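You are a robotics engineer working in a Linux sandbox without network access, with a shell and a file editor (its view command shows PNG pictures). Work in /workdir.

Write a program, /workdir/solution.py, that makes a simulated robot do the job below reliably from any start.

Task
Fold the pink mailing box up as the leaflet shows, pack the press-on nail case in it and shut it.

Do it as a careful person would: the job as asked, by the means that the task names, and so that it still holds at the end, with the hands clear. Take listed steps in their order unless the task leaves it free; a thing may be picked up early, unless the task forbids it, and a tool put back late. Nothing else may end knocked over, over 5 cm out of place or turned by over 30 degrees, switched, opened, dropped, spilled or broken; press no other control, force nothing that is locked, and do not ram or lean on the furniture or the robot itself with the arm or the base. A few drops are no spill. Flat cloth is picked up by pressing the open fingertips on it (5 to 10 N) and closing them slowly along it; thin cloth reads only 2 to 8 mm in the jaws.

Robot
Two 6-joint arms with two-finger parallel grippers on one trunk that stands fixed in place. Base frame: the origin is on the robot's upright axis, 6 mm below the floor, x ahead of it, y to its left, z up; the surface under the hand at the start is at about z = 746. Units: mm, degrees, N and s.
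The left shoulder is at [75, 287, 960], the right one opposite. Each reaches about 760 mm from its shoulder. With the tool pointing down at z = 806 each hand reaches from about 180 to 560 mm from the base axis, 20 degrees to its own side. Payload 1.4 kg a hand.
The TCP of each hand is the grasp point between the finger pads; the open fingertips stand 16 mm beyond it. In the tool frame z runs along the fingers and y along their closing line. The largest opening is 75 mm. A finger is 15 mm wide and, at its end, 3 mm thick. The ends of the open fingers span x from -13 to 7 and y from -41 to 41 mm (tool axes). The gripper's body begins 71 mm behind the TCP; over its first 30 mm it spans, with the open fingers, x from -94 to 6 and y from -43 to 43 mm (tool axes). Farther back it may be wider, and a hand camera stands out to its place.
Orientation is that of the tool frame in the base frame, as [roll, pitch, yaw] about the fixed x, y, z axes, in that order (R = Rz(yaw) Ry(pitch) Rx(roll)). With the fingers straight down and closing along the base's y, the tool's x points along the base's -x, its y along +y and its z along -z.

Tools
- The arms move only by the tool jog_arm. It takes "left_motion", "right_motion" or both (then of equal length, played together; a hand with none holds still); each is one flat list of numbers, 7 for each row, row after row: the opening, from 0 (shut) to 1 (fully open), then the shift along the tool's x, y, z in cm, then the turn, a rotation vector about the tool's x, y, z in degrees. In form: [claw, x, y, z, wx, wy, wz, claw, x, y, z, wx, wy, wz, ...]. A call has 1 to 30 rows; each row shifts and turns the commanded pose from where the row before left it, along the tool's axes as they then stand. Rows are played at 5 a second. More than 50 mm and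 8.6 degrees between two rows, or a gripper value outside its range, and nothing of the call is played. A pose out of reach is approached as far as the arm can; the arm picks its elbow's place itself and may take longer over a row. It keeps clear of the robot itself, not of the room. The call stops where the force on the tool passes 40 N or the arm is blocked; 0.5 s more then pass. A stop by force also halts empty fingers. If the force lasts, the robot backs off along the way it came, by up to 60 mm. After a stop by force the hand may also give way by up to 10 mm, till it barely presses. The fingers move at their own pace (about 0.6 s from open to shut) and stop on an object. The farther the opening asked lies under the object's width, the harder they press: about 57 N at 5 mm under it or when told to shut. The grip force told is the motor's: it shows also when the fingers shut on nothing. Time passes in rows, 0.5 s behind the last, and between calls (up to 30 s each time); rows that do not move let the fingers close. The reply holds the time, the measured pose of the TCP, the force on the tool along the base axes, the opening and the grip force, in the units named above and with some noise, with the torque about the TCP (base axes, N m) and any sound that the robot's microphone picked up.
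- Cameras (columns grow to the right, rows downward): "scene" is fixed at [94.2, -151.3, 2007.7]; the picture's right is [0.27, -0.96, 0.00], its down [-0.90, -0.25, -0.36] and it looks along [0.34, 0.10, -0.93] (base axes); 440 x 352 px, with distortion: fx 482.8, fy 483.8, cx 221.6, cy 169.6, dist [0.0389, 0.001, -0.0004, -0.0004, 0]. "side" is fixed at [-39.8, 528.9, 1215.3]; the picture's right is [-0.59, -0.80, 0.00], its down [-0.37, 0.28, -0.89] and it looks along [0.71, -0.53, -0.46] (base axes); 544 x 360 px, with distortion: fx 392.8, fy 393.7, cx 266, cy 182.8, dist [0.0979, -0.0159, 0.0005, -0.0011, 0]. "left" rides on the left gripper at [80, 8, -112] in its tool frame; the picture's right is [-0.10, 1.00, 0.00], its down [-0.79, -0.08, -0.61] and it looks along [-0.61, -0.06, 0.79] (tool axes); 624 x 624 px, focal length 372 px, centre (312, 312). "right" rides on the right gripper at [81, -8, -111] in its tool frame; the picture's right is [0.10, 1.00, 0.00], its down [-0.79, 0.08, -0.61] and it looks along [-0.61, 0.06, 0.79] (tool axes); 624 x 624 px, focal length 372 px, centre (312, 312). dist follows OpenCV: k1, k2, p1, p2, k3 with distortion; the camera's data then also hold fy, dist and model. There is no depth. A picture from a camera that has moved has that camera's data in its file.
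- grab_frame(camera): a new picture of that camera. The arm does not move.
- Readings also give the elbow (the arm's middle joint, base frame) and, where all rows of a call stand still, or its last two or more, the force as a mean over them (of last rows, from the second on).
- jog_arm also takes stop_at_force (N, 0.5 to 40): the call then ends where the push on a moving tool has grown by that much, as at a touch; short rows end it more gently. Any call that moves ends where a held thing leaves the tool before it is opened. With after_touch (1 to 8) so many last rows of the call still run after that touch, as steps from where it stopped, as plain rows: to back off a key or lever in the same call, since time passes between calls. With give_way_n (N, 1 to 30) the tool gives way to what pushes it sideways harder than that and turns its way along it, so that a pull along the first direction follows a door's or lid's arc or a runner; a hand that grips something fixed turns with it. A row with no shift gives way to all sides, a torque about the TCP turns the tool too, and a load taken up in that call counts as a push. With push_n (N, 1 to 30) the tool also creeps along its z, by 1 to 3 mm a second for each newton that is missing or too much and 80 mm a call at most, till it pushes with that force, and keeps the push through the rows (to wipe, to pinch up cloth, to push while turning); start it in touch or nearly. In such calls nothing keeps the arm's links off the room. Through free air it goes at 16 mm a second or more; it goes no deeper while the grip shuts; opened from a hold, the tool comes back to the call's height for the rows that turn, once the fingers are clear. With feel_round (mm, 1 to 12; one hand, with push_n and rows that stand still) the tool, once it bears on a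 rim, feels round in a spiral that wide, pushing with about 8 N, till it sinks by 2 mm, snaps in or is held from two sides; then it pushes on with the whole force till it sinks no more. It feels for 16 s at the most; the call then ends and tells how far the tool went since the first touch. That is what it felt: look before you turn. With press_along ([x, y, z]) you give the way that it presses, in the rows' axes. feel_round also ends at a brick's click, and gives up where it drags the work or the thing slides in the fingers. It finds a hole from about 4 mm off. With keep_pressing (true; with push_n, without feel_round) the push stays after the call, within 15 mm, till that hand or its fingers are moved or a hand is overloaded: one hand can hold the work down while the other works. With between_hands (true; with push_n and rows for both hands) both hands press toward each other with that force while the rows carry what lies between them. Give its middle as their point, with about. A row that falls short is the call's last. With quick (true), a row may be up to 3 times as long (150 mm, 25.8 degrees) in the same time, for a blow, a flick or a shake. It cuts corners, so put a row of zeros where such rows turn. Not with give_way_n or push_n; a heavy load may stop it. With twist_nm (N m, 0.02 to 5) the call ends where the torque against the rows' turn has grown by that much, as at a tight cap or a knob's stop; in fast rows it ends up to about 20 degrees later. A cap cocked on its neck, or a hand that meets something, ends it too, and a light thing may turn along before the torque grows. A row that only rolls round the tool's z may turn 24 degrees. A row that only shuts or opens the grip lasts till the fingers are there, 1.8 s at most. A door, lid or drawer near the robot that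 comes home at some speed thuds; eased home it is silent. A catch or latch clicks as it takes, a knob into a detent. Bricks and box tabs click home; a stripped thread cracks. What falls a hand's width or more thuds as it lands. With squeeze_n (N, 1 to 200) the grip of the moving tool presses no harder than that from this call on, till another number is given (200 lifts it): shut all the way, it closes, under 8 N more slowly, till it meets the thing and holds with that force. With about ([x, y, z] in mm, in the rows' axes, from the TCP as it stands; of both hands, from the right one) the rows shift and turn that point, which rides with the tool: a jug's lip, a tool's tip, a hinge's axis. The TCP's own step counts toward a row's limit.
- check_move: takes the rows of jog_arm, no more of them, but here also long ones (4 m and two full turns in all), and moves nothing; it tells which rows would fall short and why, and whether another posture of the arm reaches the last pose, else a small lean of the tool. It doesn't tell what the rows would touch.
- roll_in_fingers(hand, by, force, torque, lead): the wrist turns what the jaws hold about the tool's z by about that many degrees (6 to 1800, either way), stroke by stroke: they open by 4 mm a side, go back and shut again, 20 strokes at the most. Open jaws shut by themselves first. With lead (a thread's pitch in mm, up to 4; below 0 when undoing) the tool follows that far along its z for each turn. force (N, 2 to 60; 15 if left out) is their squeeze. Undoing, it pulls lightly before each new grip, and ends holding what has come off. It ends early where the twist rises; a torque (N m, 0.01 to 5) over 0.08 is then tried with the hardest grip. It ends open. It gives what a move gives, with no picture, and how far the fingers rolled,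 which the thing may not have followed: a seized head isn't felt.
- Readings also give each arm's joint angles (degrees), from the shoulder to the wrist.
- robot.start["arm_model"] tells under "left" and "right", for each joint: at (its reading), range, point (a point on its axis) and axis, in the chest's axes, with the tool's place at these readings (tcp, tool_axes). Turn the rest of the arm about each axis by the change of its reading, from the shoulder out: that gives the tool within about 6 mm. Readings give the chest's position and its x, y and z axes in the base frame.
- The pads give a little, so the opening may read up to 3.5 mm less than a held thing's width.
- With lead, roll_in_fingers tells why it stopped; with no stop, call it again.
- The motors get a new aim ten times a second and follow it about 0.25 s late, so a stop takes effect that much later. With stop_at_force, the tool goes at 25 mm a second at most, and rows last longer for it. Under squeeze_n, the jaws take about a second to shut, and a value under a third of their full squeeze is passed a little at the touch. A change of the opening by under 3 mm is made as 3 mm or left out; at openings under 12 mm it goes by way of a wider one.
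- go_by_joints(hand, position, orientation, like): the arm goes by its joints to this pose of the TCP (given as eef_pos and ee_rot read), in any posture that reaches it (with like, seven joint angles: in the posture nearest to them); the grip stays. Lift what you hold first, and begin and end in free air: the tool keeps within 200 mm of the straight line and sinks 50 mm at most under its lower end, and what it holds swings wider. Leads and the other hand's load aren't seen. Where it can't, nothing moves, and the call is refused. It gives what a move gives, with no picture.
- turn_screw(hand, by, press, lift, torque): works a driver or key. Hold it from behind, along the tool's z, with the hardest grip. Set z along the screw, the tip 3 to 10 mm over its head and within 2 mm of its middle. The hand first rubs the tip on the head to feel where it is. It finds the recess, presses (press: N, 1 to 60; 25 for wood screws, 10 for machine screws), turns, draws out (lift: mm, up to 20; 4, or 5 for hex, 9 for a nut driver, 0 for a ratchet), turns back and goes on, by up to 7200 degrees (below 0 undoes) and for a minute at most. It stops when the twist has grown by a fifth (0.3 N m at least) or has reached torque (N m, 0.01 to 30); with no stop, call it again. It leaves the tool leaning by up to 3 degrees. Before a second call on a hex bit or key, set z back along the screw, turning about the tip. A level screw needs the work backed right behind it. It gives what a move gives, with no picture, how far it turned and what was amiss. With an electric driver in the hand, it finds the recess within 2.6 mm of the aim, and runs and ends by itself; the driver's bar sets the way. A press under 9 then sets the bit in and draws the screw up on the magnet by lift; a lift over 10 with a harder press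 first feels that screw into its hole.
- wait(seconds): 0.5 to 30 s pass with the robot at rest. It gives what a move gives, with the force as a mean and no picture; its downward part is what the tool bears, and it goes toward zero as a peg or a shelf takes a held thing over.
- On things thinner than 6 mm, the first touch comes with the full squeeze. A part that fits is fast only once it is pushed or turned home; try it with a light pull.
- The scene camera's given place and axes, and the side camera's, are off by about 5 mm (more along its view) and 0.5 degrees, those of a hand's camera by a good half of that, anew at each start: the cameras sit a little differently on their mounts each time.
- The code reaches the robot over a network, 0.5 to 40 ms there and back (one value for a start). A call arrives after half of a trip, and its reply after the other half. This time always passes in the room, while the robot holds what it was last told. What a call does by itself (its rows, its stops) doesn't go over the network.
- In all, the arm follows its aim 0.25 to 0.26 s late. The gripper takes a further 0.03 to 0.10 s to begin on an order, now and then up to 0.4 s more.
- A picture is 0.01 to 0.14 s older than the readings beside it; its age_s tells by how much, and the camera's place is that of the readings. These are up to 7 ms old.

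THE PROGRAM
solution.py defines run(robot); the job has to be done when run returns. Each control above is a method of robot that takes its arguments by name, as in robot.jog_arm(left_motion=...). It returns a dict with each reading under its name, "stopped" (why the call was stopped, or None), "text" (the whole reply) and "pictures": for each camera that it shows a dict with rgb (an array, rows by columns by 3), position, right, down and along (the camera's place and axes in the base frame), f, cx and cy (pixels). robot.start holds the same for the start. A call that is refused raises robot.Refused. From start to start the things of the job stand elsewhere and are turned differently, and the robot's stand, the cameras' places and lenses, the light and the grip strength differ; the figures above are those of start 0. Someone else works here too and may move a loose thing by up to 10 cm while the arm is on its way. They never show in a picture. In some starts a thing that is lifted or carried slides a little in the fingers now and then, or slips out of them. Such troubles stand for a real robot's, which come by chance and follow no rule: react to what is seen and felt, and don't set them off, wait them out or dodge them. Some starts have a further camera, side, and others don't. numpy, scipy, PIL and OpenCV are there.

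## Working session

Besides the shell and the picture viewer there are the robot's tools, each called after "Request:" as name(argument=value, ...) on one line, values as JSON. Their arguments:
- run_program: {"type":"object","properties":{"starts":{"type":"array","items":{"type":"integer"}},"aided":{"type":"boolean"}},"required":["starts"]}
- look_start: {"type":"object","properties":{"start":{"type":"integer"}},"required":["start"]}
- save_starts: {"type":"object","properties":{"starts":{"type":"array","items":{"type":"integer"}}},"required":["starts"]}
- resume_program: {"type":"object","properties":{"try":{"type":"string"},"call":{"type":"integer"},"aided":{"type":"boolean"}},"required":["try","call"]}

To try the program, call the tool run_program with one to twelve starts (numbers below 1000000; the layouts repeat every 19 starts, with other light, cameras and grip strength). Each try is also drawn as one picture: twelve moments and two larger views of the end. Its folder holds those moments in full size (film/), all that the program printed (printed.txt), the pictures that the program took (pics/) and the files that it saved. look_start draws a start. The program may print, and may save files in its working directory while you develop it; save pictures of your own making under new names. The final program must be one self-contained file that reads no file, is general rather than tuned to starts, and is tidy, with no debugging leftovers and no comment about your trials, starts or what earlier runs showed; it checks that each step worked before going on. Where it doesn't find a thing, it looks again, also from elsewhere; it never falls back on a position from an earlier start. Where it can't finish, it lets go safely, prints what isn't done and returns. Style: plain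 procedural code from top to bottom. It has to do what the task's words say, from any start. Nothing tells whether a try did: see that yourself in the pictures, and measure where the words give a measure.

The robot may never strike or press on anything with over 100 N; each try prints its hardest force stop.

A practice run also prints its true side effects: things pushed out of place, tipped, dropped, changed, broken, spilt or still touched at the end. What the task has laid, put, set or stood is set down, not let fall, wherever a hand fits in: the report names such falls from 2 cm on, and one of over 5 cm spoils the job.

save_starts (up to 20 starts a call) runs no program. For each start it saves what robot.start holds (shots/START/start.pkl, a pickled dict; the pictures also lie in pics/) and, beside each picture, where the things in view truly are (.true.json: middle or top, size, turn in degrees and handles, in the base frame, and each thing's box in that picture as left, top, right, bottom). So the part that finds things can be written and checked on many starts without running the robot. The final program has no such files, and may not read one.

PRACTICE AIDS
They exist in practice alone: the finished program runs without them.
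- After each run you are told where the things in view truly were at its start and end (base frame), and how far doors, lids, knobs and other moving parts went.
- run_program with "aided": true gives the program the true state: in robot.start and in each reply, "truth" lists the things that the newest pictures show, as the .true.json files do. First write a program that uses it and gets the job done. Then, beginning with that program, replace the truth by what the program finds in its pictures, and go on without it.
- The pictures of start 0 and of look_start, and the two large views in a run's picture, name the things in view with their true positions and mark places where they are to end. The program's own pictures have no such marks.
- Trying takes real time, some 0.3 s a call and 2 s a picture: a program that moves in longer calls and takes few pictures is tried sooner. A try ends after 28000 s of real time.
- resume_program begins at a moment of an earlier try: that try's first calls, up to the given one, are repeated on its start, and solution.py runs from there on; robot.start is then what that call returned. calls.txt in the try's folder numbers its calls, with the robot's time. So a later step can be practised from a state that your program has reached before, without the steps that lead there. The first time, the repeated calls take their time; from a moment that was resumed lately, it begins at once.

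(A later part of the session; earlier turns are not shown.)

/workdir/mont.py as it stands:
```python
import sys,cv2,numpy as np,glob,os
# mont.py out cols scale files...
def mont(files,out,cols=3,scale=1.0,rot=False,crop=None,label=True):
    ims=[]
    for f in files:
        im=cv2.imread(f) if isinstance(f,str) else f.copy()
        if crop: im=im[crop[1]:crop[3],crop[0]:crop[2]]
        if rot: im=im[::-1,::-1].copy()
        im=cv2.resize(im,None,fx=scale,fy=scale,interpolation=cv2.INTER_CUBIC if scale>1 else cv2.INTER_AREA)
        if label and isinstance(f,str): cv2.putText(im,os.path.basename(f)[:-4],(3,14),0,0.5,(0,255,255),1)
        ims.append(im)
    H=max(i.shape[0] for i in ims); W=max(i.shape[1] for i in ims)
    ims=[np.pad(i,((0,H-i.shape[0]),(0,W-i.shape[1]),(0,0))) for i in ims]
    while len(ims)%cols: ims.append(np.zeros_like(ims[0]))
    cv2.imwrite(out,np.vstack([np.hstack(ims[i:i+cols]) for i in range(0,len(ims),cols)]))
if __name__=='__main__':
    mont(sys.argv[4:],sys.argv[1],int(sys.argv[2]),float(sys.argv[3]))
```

View /workdir/tmp/a.png

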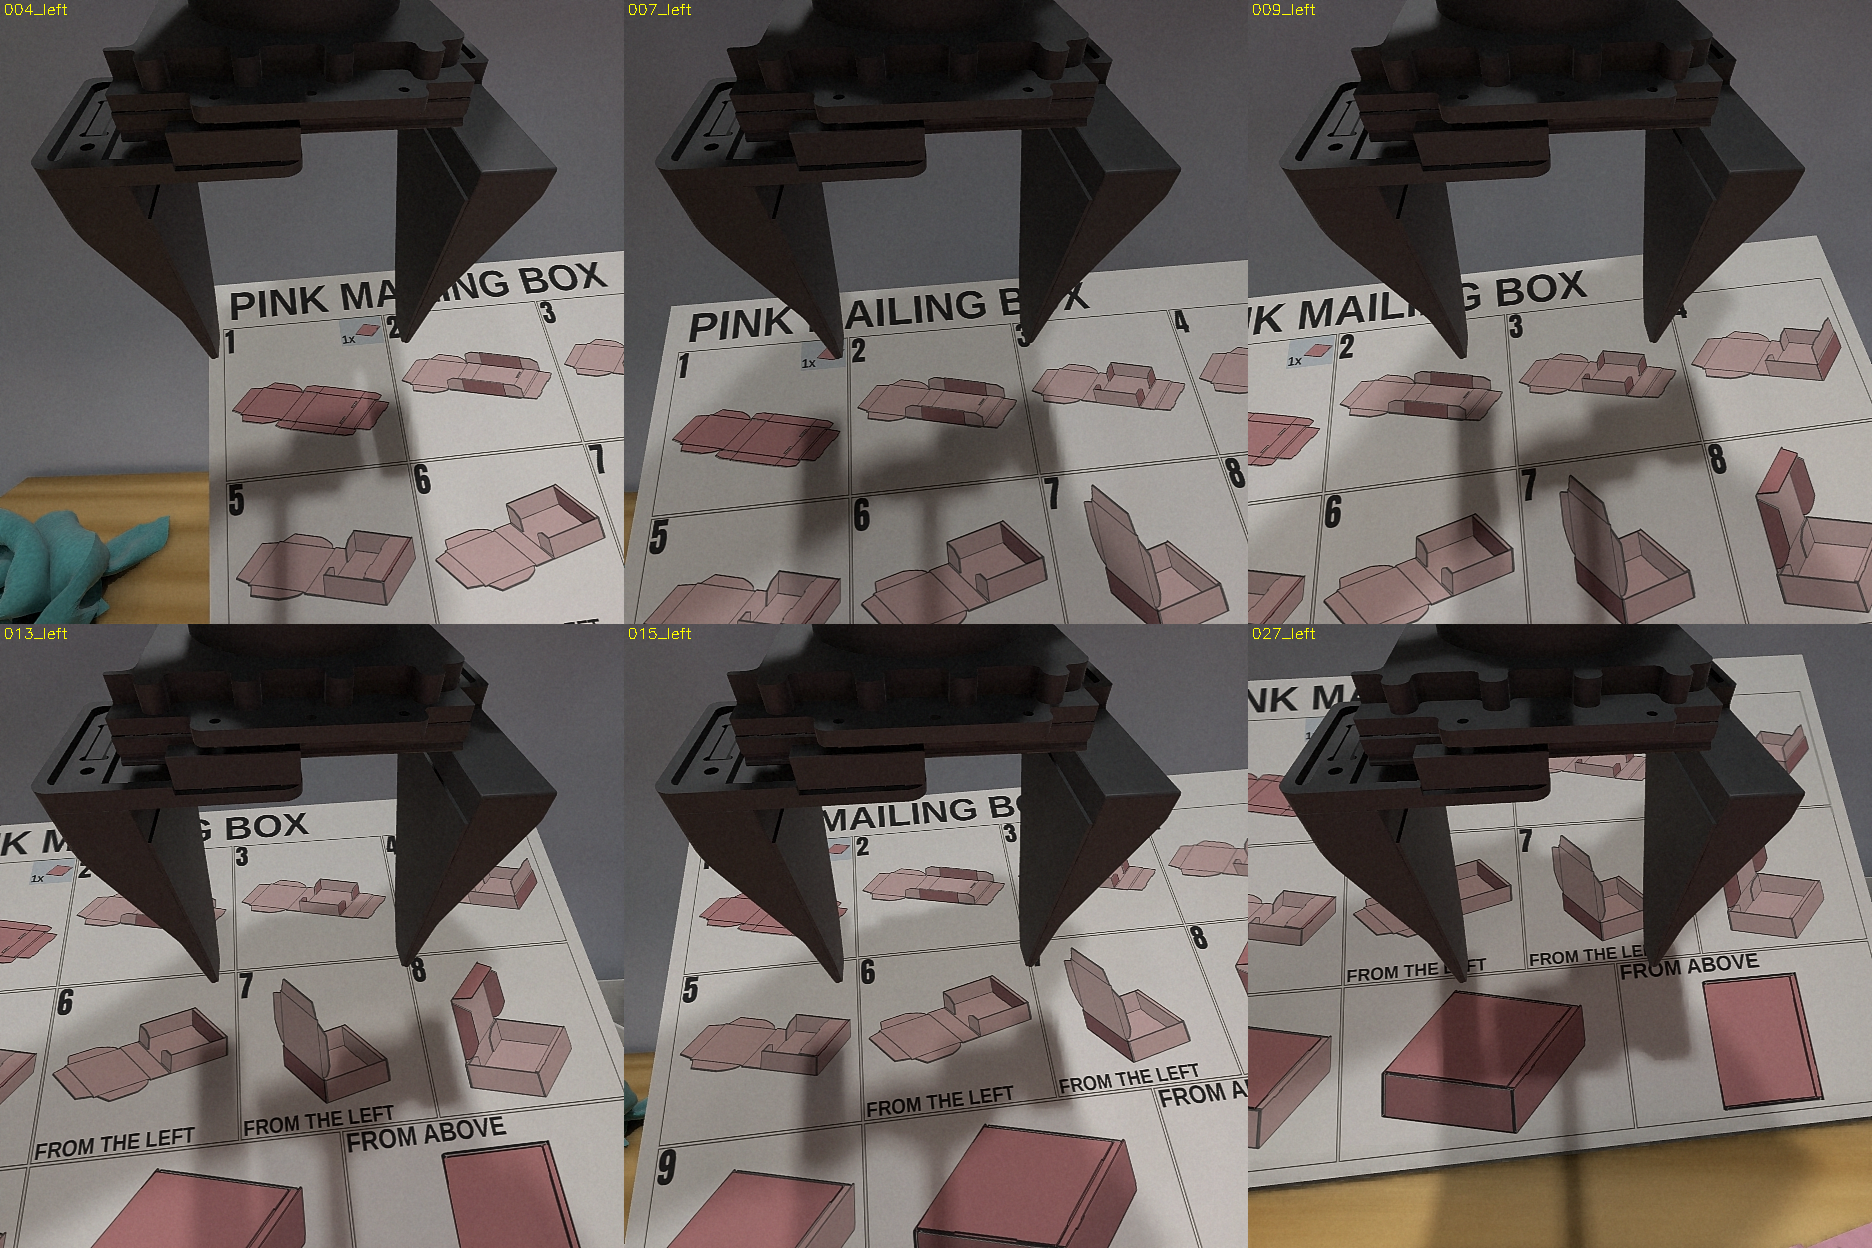

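View /workdir/tmp/b.png

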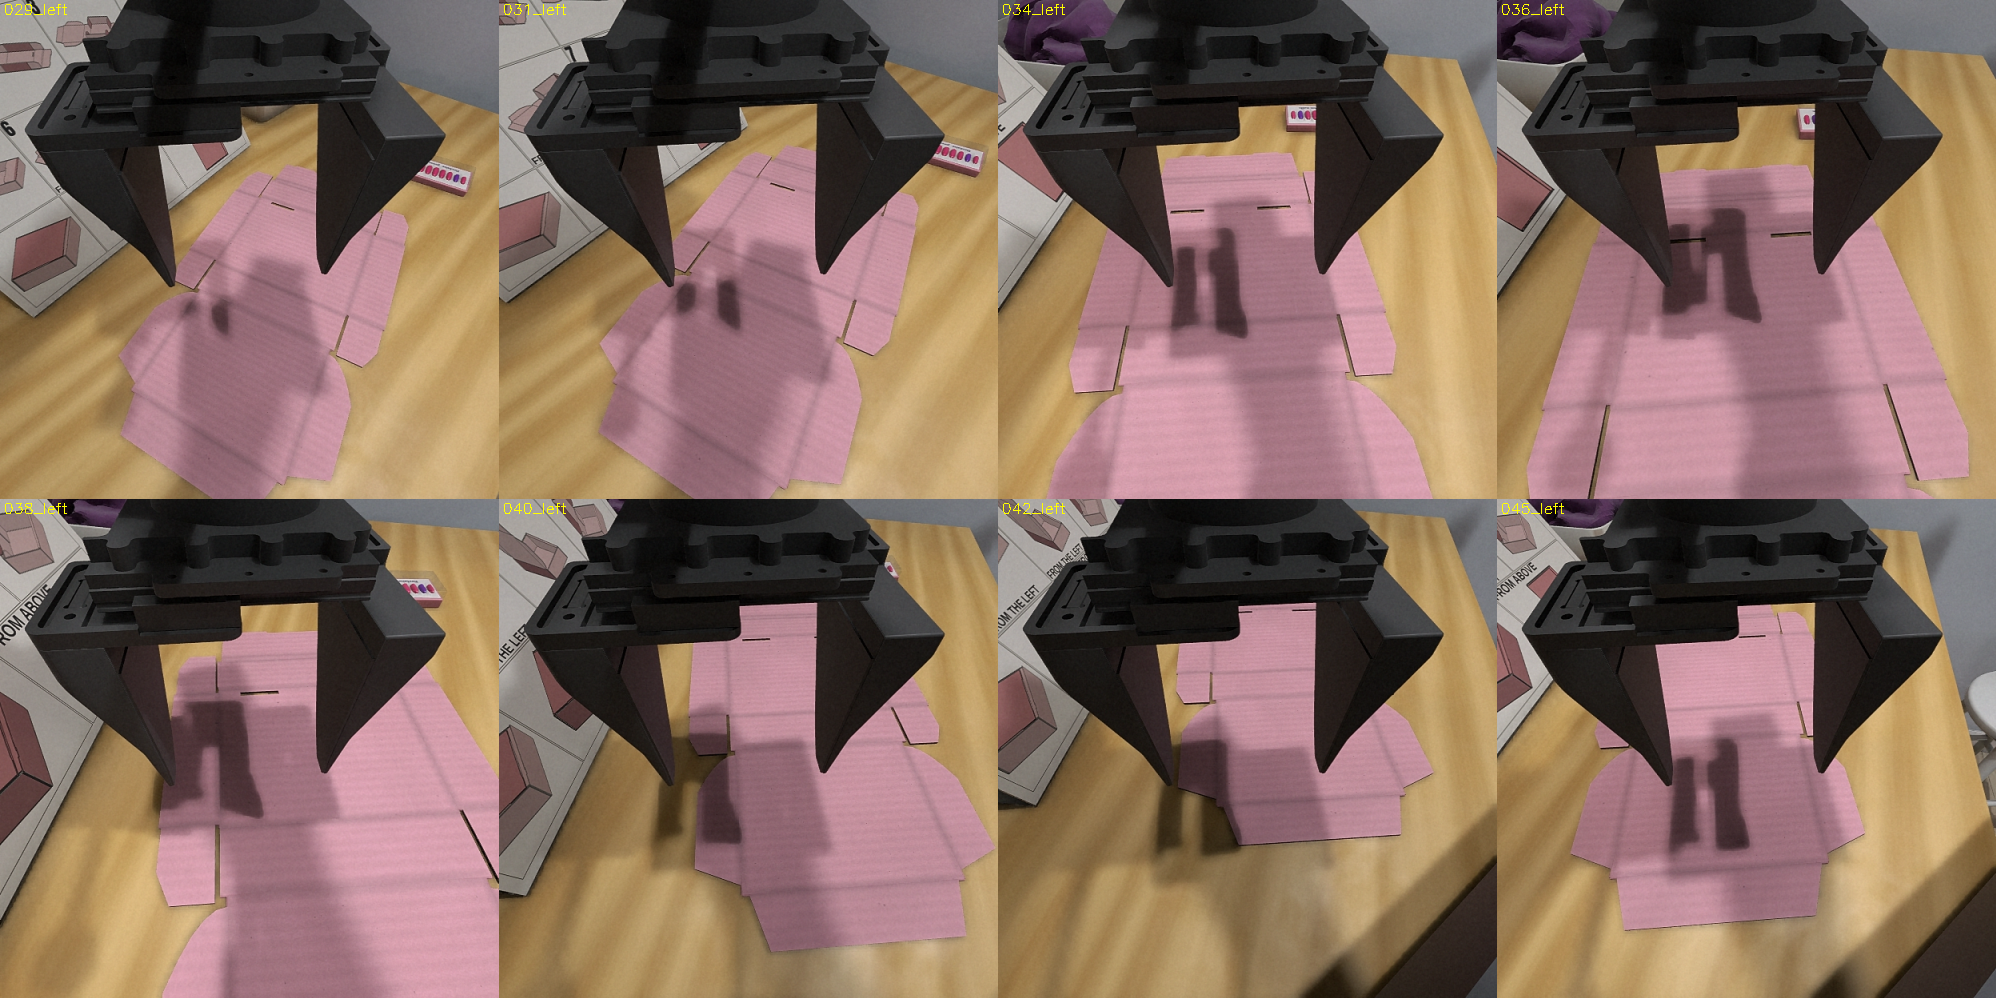

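```bash
cd /workdir; python3 -c "
from mont import *
d='runs/003_start17/pics/'
def c(f,x0,y0,x1,y1):
    im=cv2.imread(d+f)[::-1,::-1][y0:y1,x0:x1]
    im=(np.clip(im/255.*1.5,0,1)*255).astype(np.uint8)
    return cv2.resize(im,None,fx=620/(x1-x0),fy=620/(x1-x0),interpolation=cv2.INTER_LANCZOS4)
ims=[c('007_left.png',220,340,410,470),c('009_left.png',255,320,445,440),c('009_left.png',430,290,610,420),
c('004_left.png',225,490,425,624),c('004_left.png',425,470,620,610),c('013_left.png',245,340,415,490),
c('013_left.png',420,325,590,490),c('027_left.png',120,350,350,520),c('027_left.png',420,330,610,500)]
mont(ims,'tmp/a.png',3,1)
"
```

```text
(no output)
```

View /workdir/tmp/a.png

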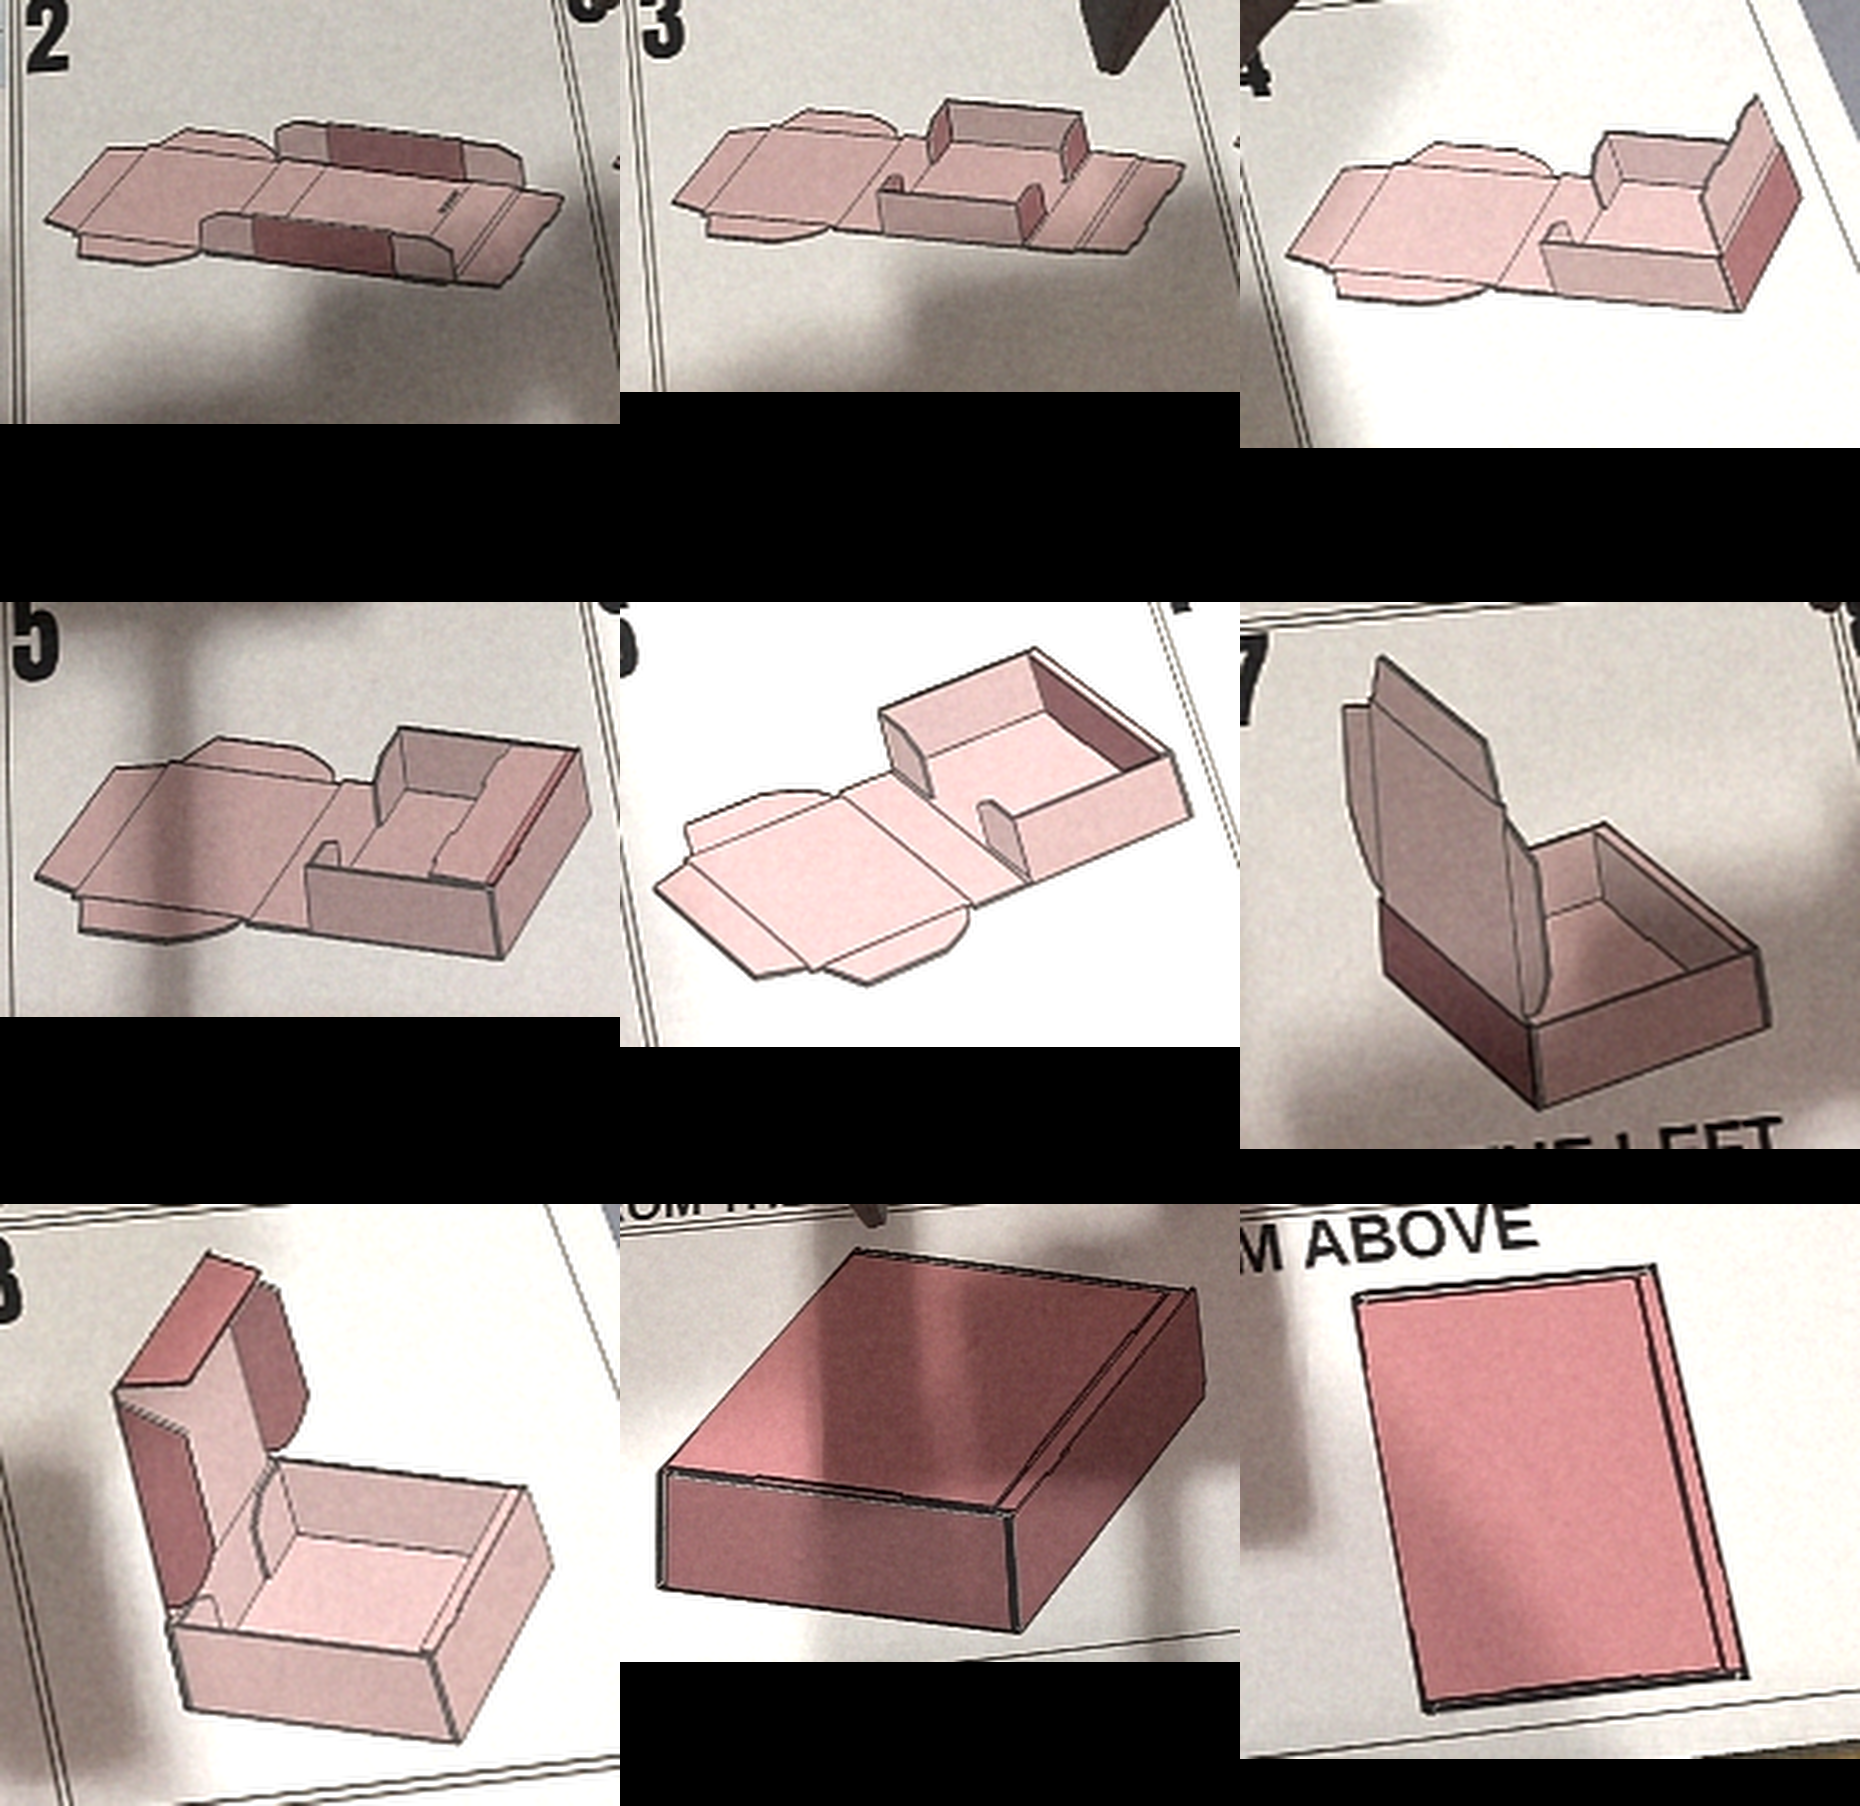

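```bash
cd /workdir; cat > geo.py <<'E'
import json,glob,numpy as np
np.set_printoptions(precision=1,suppress=True)
D={}
for s in range(19):
    T={}
    for f in glob.glob(f'shots/{s}/pics/*.true.json'):
        for t in json.load(open(f))['things']: T[t['name']]=t
    b=T['pink mailing box']
    P=np.array([t['centre'][:2] for n,t in T.items() if n.startswith('pink') and 'centre' in t])
    # yaw from the long axis
    ax=[np.array(T['pink mailing box '+n]['centre'][:2]) for n in ('lid flap','lid','back wall','front wall','wall top','inner wall') if 'pink mailing box '+n in T]
    A=np.array(ax+[b['centre'][:2]]); u=np.linalg.svd(A-A.mean(0))[2][0]
    y=np.radians(b['yaw']); Y=np.array([-np.sin(y),np.cos(y)]); Y=u*np.sign(u@Y); X=np.array([Y[1],-Y[0]])
    o=np.array(b['centre']); R=np.array([[*X,0],[*Y,0],[0,0,1]])
    for n,t in T.items():
        if not n.startswith('pink'): continue
        for k in ('centre','pivot','top','handles'):
            if k in t: D.setdefault((n[17:],k),[]).append(R@(np.array(t[k]).reshape(-1)[:3]-o))
    print(s,b['centre'],b['foot_top_z'],np.degrees(np.arctan2(X[1],X[0])).round(1))
for k in sorted(D): print(k,np.mean(D[k],0),np.std(D[k],0),len(D[k]))
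E
python3 geo.py
```

```text
0 [484.0, 27.0, 748.0] [746.0, 749.0] 38.4
1 [491.0, 52.0, 736.0] [735.0, 738.0] 46.3
2 [470.0, 251.0, 740.0] [739.0, 742.0] 53.2
3 [477.0, 88.0, 735.0] [734.0, 737.0] 47.6
4 [437.0, 188.0, 737.0] [735.0, 738.0] 89.1
5 [499.0, -32.0, 750.0] [748.0, 751.0] 16.9
6 [379.0, 116.0, 739.0] [737.0, 740.0] -141.7
7 [517.0, 9.0, 734.0] [733.0, 736.0] 48.0
8 [404.0, 152.0, 746.0] [745.0, 748.0] 61.1
9 [426.0, -8.0, 732.0] [730.0, 733.0] 30.1
10 [484.0, -33.0, 749.0] [748.0, 751.0] 30.3
11 [525.0, 154.0, 745.0] [743.0, 746.0] 15.9
12 [442.0, 228.0, 742.0] [741.0, 744.0] 76.3
13 [491.0, 120.0, 749.0] [748.0, 751.0] 29.7
14 [461.0, 160.0, 749.0] [748.0, 751.0] 52.7
15 [448.0, 145.0, 751.0] [749.0, 752.0] 174.3
16 [347.0, 76.0, 744.0] [743.0, 746.0] 40.4
17 [476.0, 105.0, 739.0] [738.0, 741.0] 58.9
18 [474.0, 229.0, 734.0] [732.0, 735.0] 64.3
('', 'centre') [0. 0. 0.] [0. 0. 0.] 19
('back wall', 'centre') [ 0.1 90.8  0. ] [0.4 0.3 0. ] 19
('back wall', 'pivot') [ 0.  69.1  0. ] [0.4 0.5 0. ] 19
('front wall', 'centre') [  0.  -90.8   0. ] [0.3 0.5 0. ] 19
('front wall', 'pivot') [ -0.1 -69.1   0. ] [0.3 0.4 0. ] 19
('inner wall', 'centre') [   0.  -140.2    0. ] [0.5 0.4 0. ] 10
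('inner wall', 'handles') [   0.1 -153.4    0. ] [0.2 0.3 0. ] 10
('inner wall', 'pivot') [   0. -119.    0.] [0.3 0.4 0. ] 10
('inside', 'top') [0.1 1.7 1.6] [0.3 0.6 0.5] 19
('left back ear', 'centre') [-107.9   90.2    0. ] [0.4 0.4 0. ] 19
('left back ear', 'handles') [-99.2 108.2   0. ] [0.4 0.4 0. ] 19
('left back ear', 'pivot') [-108.8   65.7    0. ] [0.4 0.5 0. ] 19
('left front ear', 'centre') [-108.   -92.8    0. ] [0.5 0.3 0. ] 16
('left front ear', 'handles') [ -99.1 -113.7    0. ] [0.3 0.5 0. ] 16
('left front ear', 'pivot') [-108.7  -65.7    0. ] [0.4 0.4 0. ] 16
('left lid wing', 'centre') [-98.1 179.    0. ] [0.3 0.4 0. ] 19
('left lid wing', 'handles') [-109.   188.7    0. ] [0.4 0.5 0. ] 19
('left lid wing', 'pivot') [-82.1 176.4   0. ] [0.3 0.4 0. ] 19
('left side', 'centre') [-108.2   -0.1    0. ] [0.3 0.4 0. ] 19
('left side', 'pivot') [-86.5   0.1   0. ] [0.2 0.4 0. ] 19
('lid', 'centre') [  0.  176.3   0. ] [0.3 0.4 0. ] 19
('lid', 'pivot') [ -0.1 112.1   0. ] [0.4 0.4 0. ] 19
('lid flap', 'centre') [ -0.1 257.5   0. ] [0.2 0.4 0. ] 17
('lid flap', 'handles') [ -0.1 267.1   0. ] [0.2 0.4 0. ] 17
('lid flap', 'pivot') [ -0.  240.1   0. ] [0.4 0.5 0. ] 17
('right back ear', 'centre') [107.9  90.2   0. ] [0.4 0.4 0. ] 19
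('right back ear', 'handles') [103.8 108.3   0. ] [0.4 0.5 0. ] 19
('right back ear', 'pivot') [108.6  65.7   0. ] [0.4 0.4 0. ] 19
('right front ear', 'centre') [108.1 -92.5   0. ] [0.3 0.4 0. ] 9
('right front ear', 'handles') [ 103.8 -113.5    0. ] [0.4 0.5 0. ] 9
('right front ear', 'pivot') [108.7 -65.5   0. ] [0.4 0.3 0. ] 9
('right lid wing', 'centre') [ 98. 179.   0.] [0.4 0.4 0. ] 18
('right lid wing', 'handles') [109.  188.8   0. ] [0.4 0.5 0. ] 18
('right lid wing', 'pivot') [ 81.9 176.4   0. ] [0.4 0.4 0. ] 18
('right side', 'centre') [108.1   0.1   0. ] [0.4 0.5 0. ] 19
('right side', 'pivot') [86.5  0.1  0. ] [0.4 0.5 0. ] 19
('wall top', 'centre') [  -0.  -115.5    0. ] [0.3 0.5 0. ] 19
('wall top', 'pivot') [   0.  -112.1    0. ] [0.3 0.4 0. ] 19
```

```bash
cd /workdir; cat > rect.py <<'E'
import json,cv2,numpy as np
def load(f):
    c=json.load(open(f[:-4]+'.json')); c={k:(np.array(v) if isinstance(v,list) else v) for k,v in c.items()}; c['rgb']=cv2.imread(f)[...,::-1].copy(); return c
def proj(c,P):
    d=P-c['position']; z=d@c['along']; x=d@c['right']/z; y=d@c['down']/z
    if 'dist' in c:
        k1,k2,p1,p2,k3=c['dist']; r=x*x+y*y; s=1+k1*r+k2*r*r+k3*r**3
        x,y=x*s+2*p1*x*y+p2*(r+2*x*x),y*s+p1*(r+2*y*y)+2*p2*x*y
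    return np.stack([x*c['f']+c['cx'],y*c.get('fy',c['f'])+c['cy']],-1)
def rect(c,o,yaw,s=3,x=(-150,150),y=(-180,300)):
    X,Y=np.meshgrid(np.arange(x[0],x[1],1/s),np.arange(y[1],y[0],-1/s))
    a=np.radians(yaw); P=np.stack([o[0]+X*np.cos(a)-Y*np.sin(a),o[1]+X*np.sin(a)+Y*np.cos(a),X*0+o[2]],-1)
    uv=proj(c,P).astype(np.float32)
    return cv2.remap(c['rgb'],uv[...,0],uv[...,1],cv2.INTER_CUBIC)
if __name__=='__main__':
    from mont import mont
    ims=[rect(load(f'runs/003_start17/pics/{n}_left.png'),[476,105,741],58.9,2)[...,::-1] for n in ('031','034','045')]
    mont(ims,'tmp/a.png',3)
E
python3 rect.py
```

```text
(no output)
```

View /workdir/tmp/a.png

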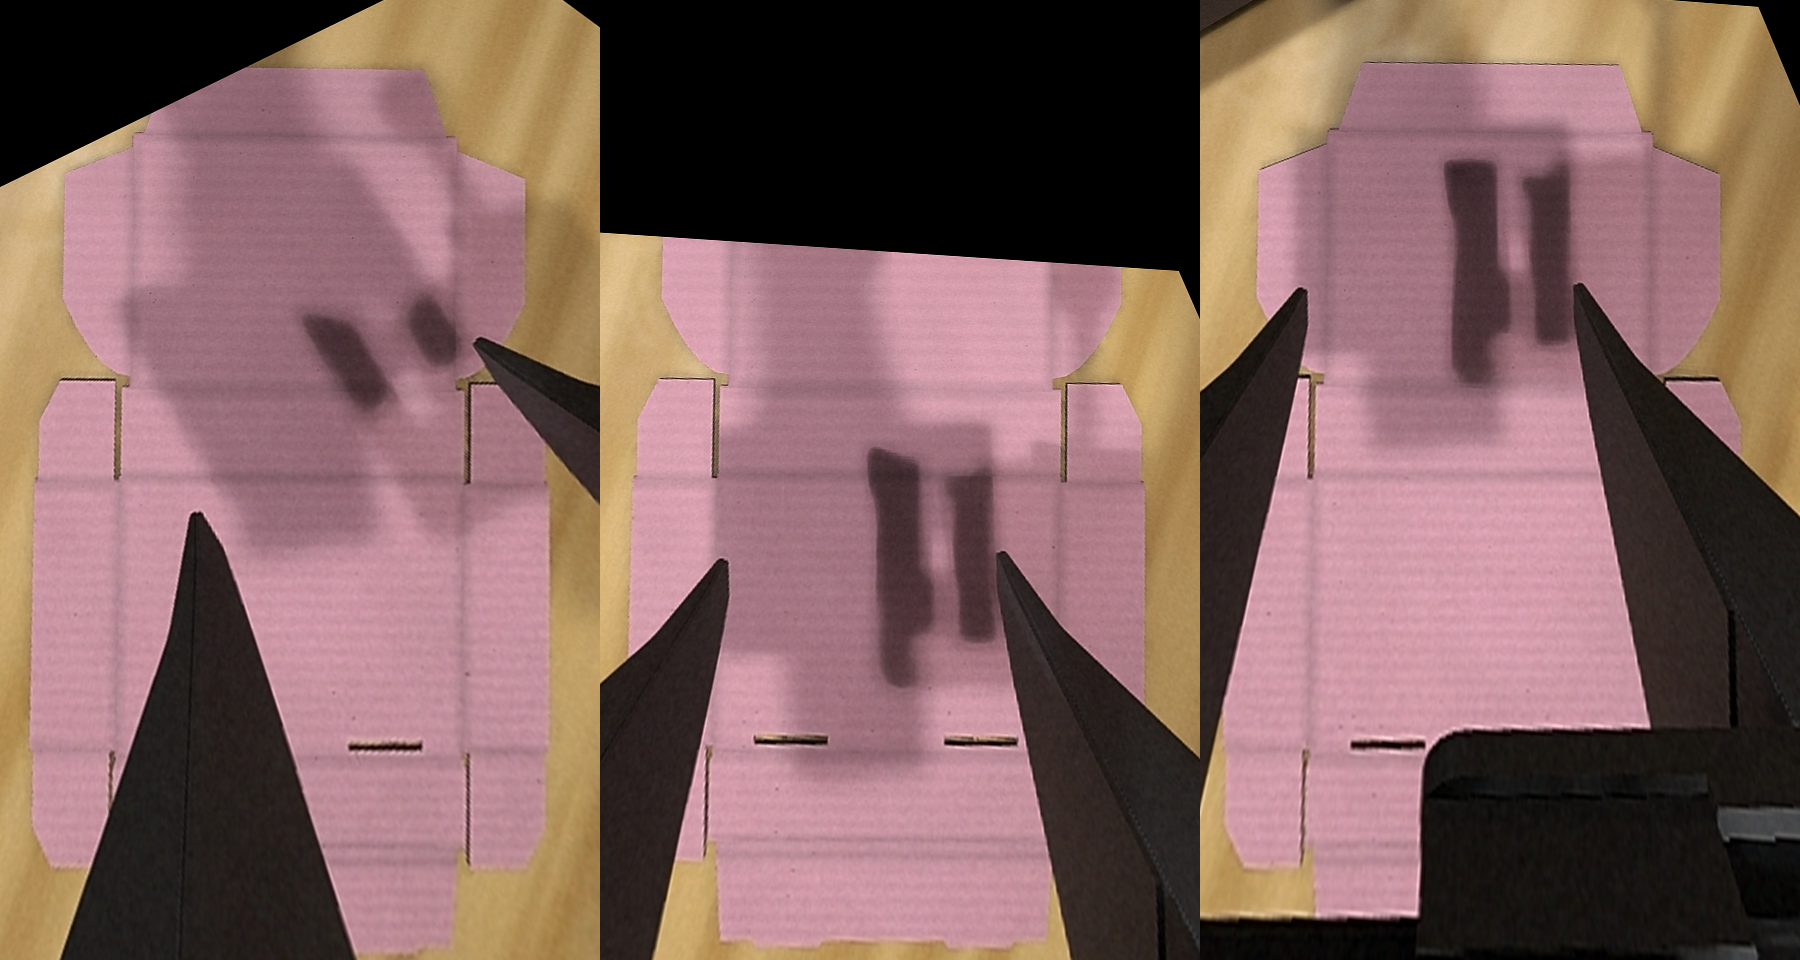

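```bash
cd /workdir; cat > ex.py <<'E'
"""experiment helpers"""
import numpy as np, os, sys, time, pickle
from scipy.spatial.transform import Rotation as Rot
import kin
np.set_printoptions(precision=1,suppress=True,linewidth=200)
class G: pass
S=G()
def pose(h,r=None):
    r=r or S.r
    return np.array(r[h+'_eef_pos'],float), Rot.from_euler('xyz',r[h+'_ee_rot'],degrees=True).as_matrix()
def joints(h,r=None): return np.array((r or S.r)[h+'_joint angles'])[kin.J]
def Rz(a): return Rot.from_euler('z',a,degrees=True).as_matrix()
def Ry(a): return Rot.from_euler('y',a,degrees=True).as_matrix()
def Rx(a): return Rot.from_euler('x',a,degrees=True).as_matrix()
DOWN=np.diag([-1.,1,-1])
def ori(yaw,pitch=0,roll=0):
    "lean outward by pitch towards yaw; roll about the vertical before leaning"
    return Rz(yaw)@Ry(-pitch)@Rz(roll)@DOWN
def begin(robot):
    S.robot=robot; S.r=robot.start; S.log=[]; S.n=0
    S.cmd={h:pose(h) for h in ('left','right')}; S.g={h:min(1,S.r[h+'_gripper_width']/74.9) for h in S.cmd}
    S.T={}; note(S.r)
def note(r):
    for t in r.get('truth',[]): S.T[t['name'].replace('pink mailing box ','')]=t
def save(): pickle.dump(S.log,open('log.pkl','wb'))
def seg(a,b,mm,deg):
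    w=Rot.from_matrix(a[1].T@b[1]).magnitude()
    return max(1,int(np.ceil(max(np.linalg.norm(b[0]-a[0])/mm,np.degrees(w)/deg))))
def interp(a,b,n):
    w=Rot.from_matrix(a[1].T@b[1]).as_rotvec()
    return [(a[0]+(b[0]-a[0])*(i+1)/n,a[1]@Rot.from_rotvec(w*(i+1)/n).as_matrix()) for i in range(n)]
def play(paths,**kw):
    n=max(len(p) for p in paths.values())
    for i in range(0,n,30):
        args={}
        for h,P in paths.items():
            P=(P+[P[-1]]*n)[:n]; out=[]
            for p,R,g in P[i:i+30]:
                p0,R0=S.cmd[h]
                out+=[g,*(R0.T@(p-p0)/10),*np.degrees(Rot.from_matrix(R0.T@R).as_rotvec())]
                S.cmd[h]=(p,R); S.g[h]=g
            args[h+'_motion']=[float(x) for x in out]
        S.r=S.robot.jog_arm(**args,**kw); note(S.r)
        S.log.append(({k:v for k,v in S.r.items() if k!='pictures'},dict(S.cmd)))
        extra=[k for k in S.r if not k.startswith(('left_','right_','chest','stopped','text','time_s','truth','pictures')) and 'joints allow' not in k]
        if extra or S.r['stopped']: print('  !',S.r['stopped'],{k:S.r[k] for k in extra})
        if S.r['stopped']:
            for h in paths: S.cmd[h]=pose(h)
            return False
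    return True
def go(h,p=None,R=None,g=None,mm=30,deg=8,hold=0,**kw):
    b=(S.cmd[h][0] if p is None else np.array(p,float),S.cmd[h][1] if R is None else R); g=S.g[h] if g is None else g
    P=[(p,R,g) for p,R in interp(S.cmd[h],b,seg(S.cmd[h],b,mm,deg))]
    return play({h:P+[P[-1]]*hold},**kw)
def show(h,tag=''):
    p,R=pose(h); c,C=S.cmd[h]
    print(tag,h[0],'t%.0f'%S.r['time_s'],'at',p,'err',p-c,np.degrees(Rot.from_matrix(R@C.T).as_rotvec()),'F',S.r.get(h+'_mean force',S.r[h+'_wrist_force']),'w',S.r[h+'_gripper_width'])
def pic(c):
    r=S.robot.grab_frame(camera=c); note(r); return r['pictures'][c]
def ang(*n): return {k:S.T[k]['now'] for k in n}
E
cat > solution.py <<'E'
import sys; sys.path.insert(0,'/workdir')
from ex import *
def run(robot):
    begin(robot)
    go('left',[400,40,930],ori(-30,0))
    # finger shape: right camera looks at the left hand
    go('right',[330,-130,850],ori(62,48),1)
    for g,rolls in ((1,(0,)),(0,(0,45,90,-45,-90))):
        for a in rolls:
            R=ori(-30,0,a)
            go('left',np.array([430,20,860])+R@[44,0,0],R,g,hold=2); show('left'); pic('right')
    pic('left')
    go('right',[340,-200,950],ori(20,0),0); pic('right')
    rng=np.random.default_rng(0)
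    for i in range(24):
        P={}
        for h,s in (('left',1),('right',-1)):
            b=(np.array([420,s*130,840])+rng.uniform(-1,1,3)*[50,40,30],ori(-s*25+rng.uniform(-15,15),rng.uniform(0,30),rng.uniform(-20,20)))
            P[h]=[(p,R,0) for p,R in interp(S.cmd[h],b,12 if i==0 else 7)]
        play(P)
    go('left',[484,27,790],ori(-32,15),0)
    go('right',[380,-120,800],ori(30,15),0)
    for z in (775,770,765,760,755,750,745,740,735,740,745,750,755,760,765,770):
        go('left',[484,27,z],hold=2); show('left',z)
    go('left',[484,27,790])
    go('left',[484,27,730],stop_at_force=6); show('left'); print(S.r['text'][:400])
    go('left',[484,27,800]); show('left')
    for i in range(8):
        go('left',S.cmd['left'][0]+[2,0,0]); show('left')
    for i in range(8):
        go('left',S.cmd['left'][0]-[2,0,0]); show('left')
    save()
E
```

```text
(no output)
```

Request:
run_program(starts=[0])

```text
start 0: the program ran to its end; ended at 105 s after 78 calls; force stops 0; side effects: none; picture: runs/004_start0/film.png
truly, at the start (base frame, mm): pink mailing box middle [484.0, 27.0, 748.0], turned 38.0 degrees; press-on nail case middle [670.0, -242.0, 757.0], turned -140.0 degrees; pink mailing box inside top [482.0, 29.0, 749.0], turned 38.0 degrees; pink mailing box left lid wing middle [296.0, 107.0, 748.0], turned to 0.0 degrees (shut 90.0, open 0.0); pink mailing box left front ear middle [456.0, -113.0, 748.0], turned to -0.0 degrees (shut 90.0, open 0.0); pink mailing box left side middle [399.0, -40.0, 748.0], turned to 0.0 degrees (shut 90.0, open 0.0); pink mailing box left back ear middle [343.0, 31.0, 748.0], turned to 0.0 degrees (shut 90.0, open 0.0); pink mailing box lid middle [374.0, 165.0, 748.0], turned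 to 0.0 degrees (shut 90.0, open 0.0); pink mailing box lid flap middle [324.0, 229.0, 748.0], turned to 0.0 degrees (shut 90.0, open 0.0); pink mailing box back wall middle [427.0, 98.0, 748.0], turned to -0.0 degrees (shut 90.0, open 0.0); pink mailing box front wall middle [540.0, -44.0, 748.0], turned to -0.0 degrees (shut 90.0, open 0.0); pink mailing box wall top middle [555.0, -63.0, 748.0], turned to -0.0 degrees (shut 90.0, open 0.0); pink mailing box inner wall middle [570.0, -83.0, 748.0], turned to 0.0 degrees (shut 90.0, open 0.0); pink mailing box right lid wing middle [449.0, 228.0, 748.0], turned to 0.0 degrees (shut 90.0, open 0.0); pink mailing box right back ear middle [512.0, 165.0, 748.0], turned to 0.0 degrees (shut 90.0, open 0.0); pink mailing box right side middle [568.0, 94.0, 748.0], turned to 0.0 degrees (shut 90.0, open 0.0)
truly, at the end (base frame, mm): pink mailing box middle [484.0, 27.0, 748.0], turned 38.0 degrees; press-on nail case middle [670.0, -242.0, 757.0], turned -140.0 degrees; pink mailing box inside top [483.0, 29.0, 750.0], turned 38.0 degrees; pink mailing box left front ear middle [457.0, -113.0, 748.0], turned to 0.0 degrees (shut 90.0, open 0.0); pink mailing box back wall middle [427.0, 98.0, 748.0], turned to -0.0 degrees (shut 90.0, open 0.0); pink mailing box left side middle [399.0, -40.0, 748.0], turned to 0.0 degrees (shut 90.0, open 0.0); pink mailing box front wall middle [540.0, -44.0, 748.0], turned to 0.0 degrees (shut 90.0, open 0.0); pink mailing box right side middle [568.0, 94.0, 748.0], turned to 0.0 degrees (shut 90.0, open 0.0); pink mailing box wall top middle [555.0, -63.0, 748.0], turned to -0.0 degrees (shut 90.0, open 0.0); pink mailing box right back ear middle [512.0, 165.0, 748.0], turned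 to 0.0 degrees (shut 90.0, open 0.0); pink mailing box right front ear middle [626.0, 21.0, 748.0], turned to 0.0 degrees (shut 90.0, open 0.0); pink mailing box left back ear middle [343.0, 31.0, 748.0], turned to 0.0 degrees (shut 90.0, open 0.0); pink mailing box inner wall middle [571.0, -83.0, 748.0], turned to -0.0 degrees (shut 90.0, open 0.0); pink mailing box lid middle [374.0, 165.0, 748.0], turned to 0.0 degrees (shut 90.0, open 0.0); pink mailing box right lid wing middle [449.0, 228.0, 748.0], turned to 0.0 degrees (shut 90.0, open 0.0); pink mailing box left lid wing middle [296.0, 107.0, 748.0], turned to 0.0 degrees (shut 90.0, open 0.0)
truly, parts that move: pink mailing box left lid wing turns from 90 (shut) to 0 (open) degrees: 0 at the start, 0 to 0 on the way, 0 at the end; pink mailing box left front ear turns from 90 (shut) to 0 (open) degrees: -0 at the start, -0 to -0 on the way, 0 at the end; pink mailing box left side turns from 90 (shut) to 0 (open) degrees: 0 at the start, 0 to 0 on the way, 0 at the end; pink mailing box left back ear turns from 90 (shut) to 0 (open) degrees: 0 at the start, 0 to 0 on the way, 0 at the end; pink mailing box lid turns from 90 (shut) to 0 (open) degrees: 0 at the start, 0 to 0 on the way, 0 at the end; pink mailing box lid flap turns from 90 (shut) to 0 (open) degrees: 0 at the start, 0 to 0 on the way, 0 at the end; pink mailing box back wall turns from 90 (shut) to 0 (open) degrees: -0 at the start, -0 to -0 on the way, -0 at the end; pink mailing box front wall turns from 90 (shut) to 0 (open) degrees: -0 at the start, -0 to -0 on the way, 0 at the end
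.2 7.8] [-0.5 -1.   0.9] F [-0.27, -0.15, 4.64] w 0.0
765 l t88 at [489.6  27.1 768.2] err [5.6 0.1 3.2] [-0.5 -1.   0.9] F [0.01, -0.24, 2.73] w 0.0
770 l t89 at [489.5  27.3 768.7] err [ 5.5  0.3 -1.3] [-0.5 -1.   0.9] F [0.32, -0.01, 0.43] w 0.0
  ! stopped in row 2 (left hand): the force on the tool changed by as much as was asked; the commanded pose now lies on the row's line, as far along as the tool got {}
 l t92 at [490.3  27.5 768.1] err [0. 0. 0.] [0. 0. 0.] F [0.2, 0.0, 2.0] w 0.0
time_s: 92.4
left_eef_pos: [490.3, 27.5, 768.1]
left_ee_rot: [179.9, 16.1, 148.9]
left_wrist_force: [0.2, 0.0, 2.0]
left_torque: [0.04, 0.04, -0.02]
left_gripper_width: 0.0
left_gripper_force: 43.8
left_joint angles: [32.4, 59.3, 0.0, 63.8, 40.9, 90.5, 1.3]
left_elbow: [269.0, 168.1, 1095.0]
right_eef_pos: [379.6, -120.3, 795.1]
right_ee_rot: [179.6, 14.0, -150.0]
right_wrist_force: [1.4, 0.7, 0.4
 l t93 at [484.4  28.8 791.3] err [ 0.4  1.8 -8.7] [ 0.3  0.4 -0.1] F [1.3, -1.2, 0.3] w 0.0
 l t94 at [483.2  29.7 791.3] err [-2.8  2.7 -8.7] [ 0.5  0.8 -0.1] F [-1.1, 0.7, -0.2] w 0.0
 l t95 at [485.8  28.  795.3] err [-2.2  1.  -4.7] [ 0.2  0.3 -0. ] F [-2.9, 1.8, -1.3] w 0.0
 l t96 at [489.9  26.5 800.3] err [-0.1 -0.5  0.3] [-0.2 -0.3 -0. ] F [-2.6, 1.7, -0.5] w 0.0
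 l t96 at [491.9  25.8 802.4] err [-0.1 -1.2  2.4] [-0.3 -0.4  0.1] F [-3.7, 1.4, -0.3] w 0.0
 l t97 at [493.6  25.4 802.4] err [-0.4 -1.6  2.4] [-0.2 -0.3  0.1] F [-4.1, 3.1, -0.2] w 0.0
 l t98 at [495.2  25.4 802.7] err [-0.8 -1.6  2.7] [-0.2 -0.3  0. ] F [-4.7, 2.2, -0.1] w 0.0
 l t98 at [496.9  24.7 803. ] err [-1.1 -2.3  3. ] [-0.3 -0.4 -0. ] F [-3.1, 1.6, 0.5] w 0.0
 l t99 at [498.3  24.1 802.4] err [-1.7 -2.9  2.4] [-0.3 -0.5  0. ] F [-1.3, 2.5, 0.2] w 0.0
 l t100 at [498.4  23.7 802.9] err [ 0.4 -3.3  2.9] [-0.3 -0.5  0. ] F [2.8, -1.2, -0.1] w 0.0
 l t101 at [496.9  24.7 800.9] err [ 0.9 -2.3  0.9] [-0.2 -0.3 -0. ] F [1.5, -1.5, 1.2] w 0.0
 l t102 at [493.1  26.4 796.3] err [-0.9 -0.6 -3.7] [ 0.3  0.4 -0.1] F [2.0, -1.7, -0.3] w 0.0
 l t102 at [489.7  27.2 791.6] err [-2.3  0.2 -8.4] [ 0.6  0.8 -0.1] F [3.4, -2.6, -0.6] w 0.0
 l t103 at [487.2  28.5 791.5] err [-2.8  1.5 -8.5] [ 0.7  0.9 -0.2] F [3.5, -1.3, -1.1] w 0.0
 l t104 at [486.2  29.  791.7] err [-1.8  2.  -8.3] [ 0.7  0.9 -0.1] F [4.4, -1.5, -0.3] w 0.0
 l t104 at [484.9  28.9 792.3] err [-1.1  1.9 -7.7] [ 0.7  0.9 -0.1] F [2.8, -2.0, -0.1] w 0.0
 l t105 at [483.4  29.2 791.9] err [-0.6  2.2 -8.1] [ 0.6  1.  -0.1] F [3.4, -2.2, -0.6] w 0.0
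```

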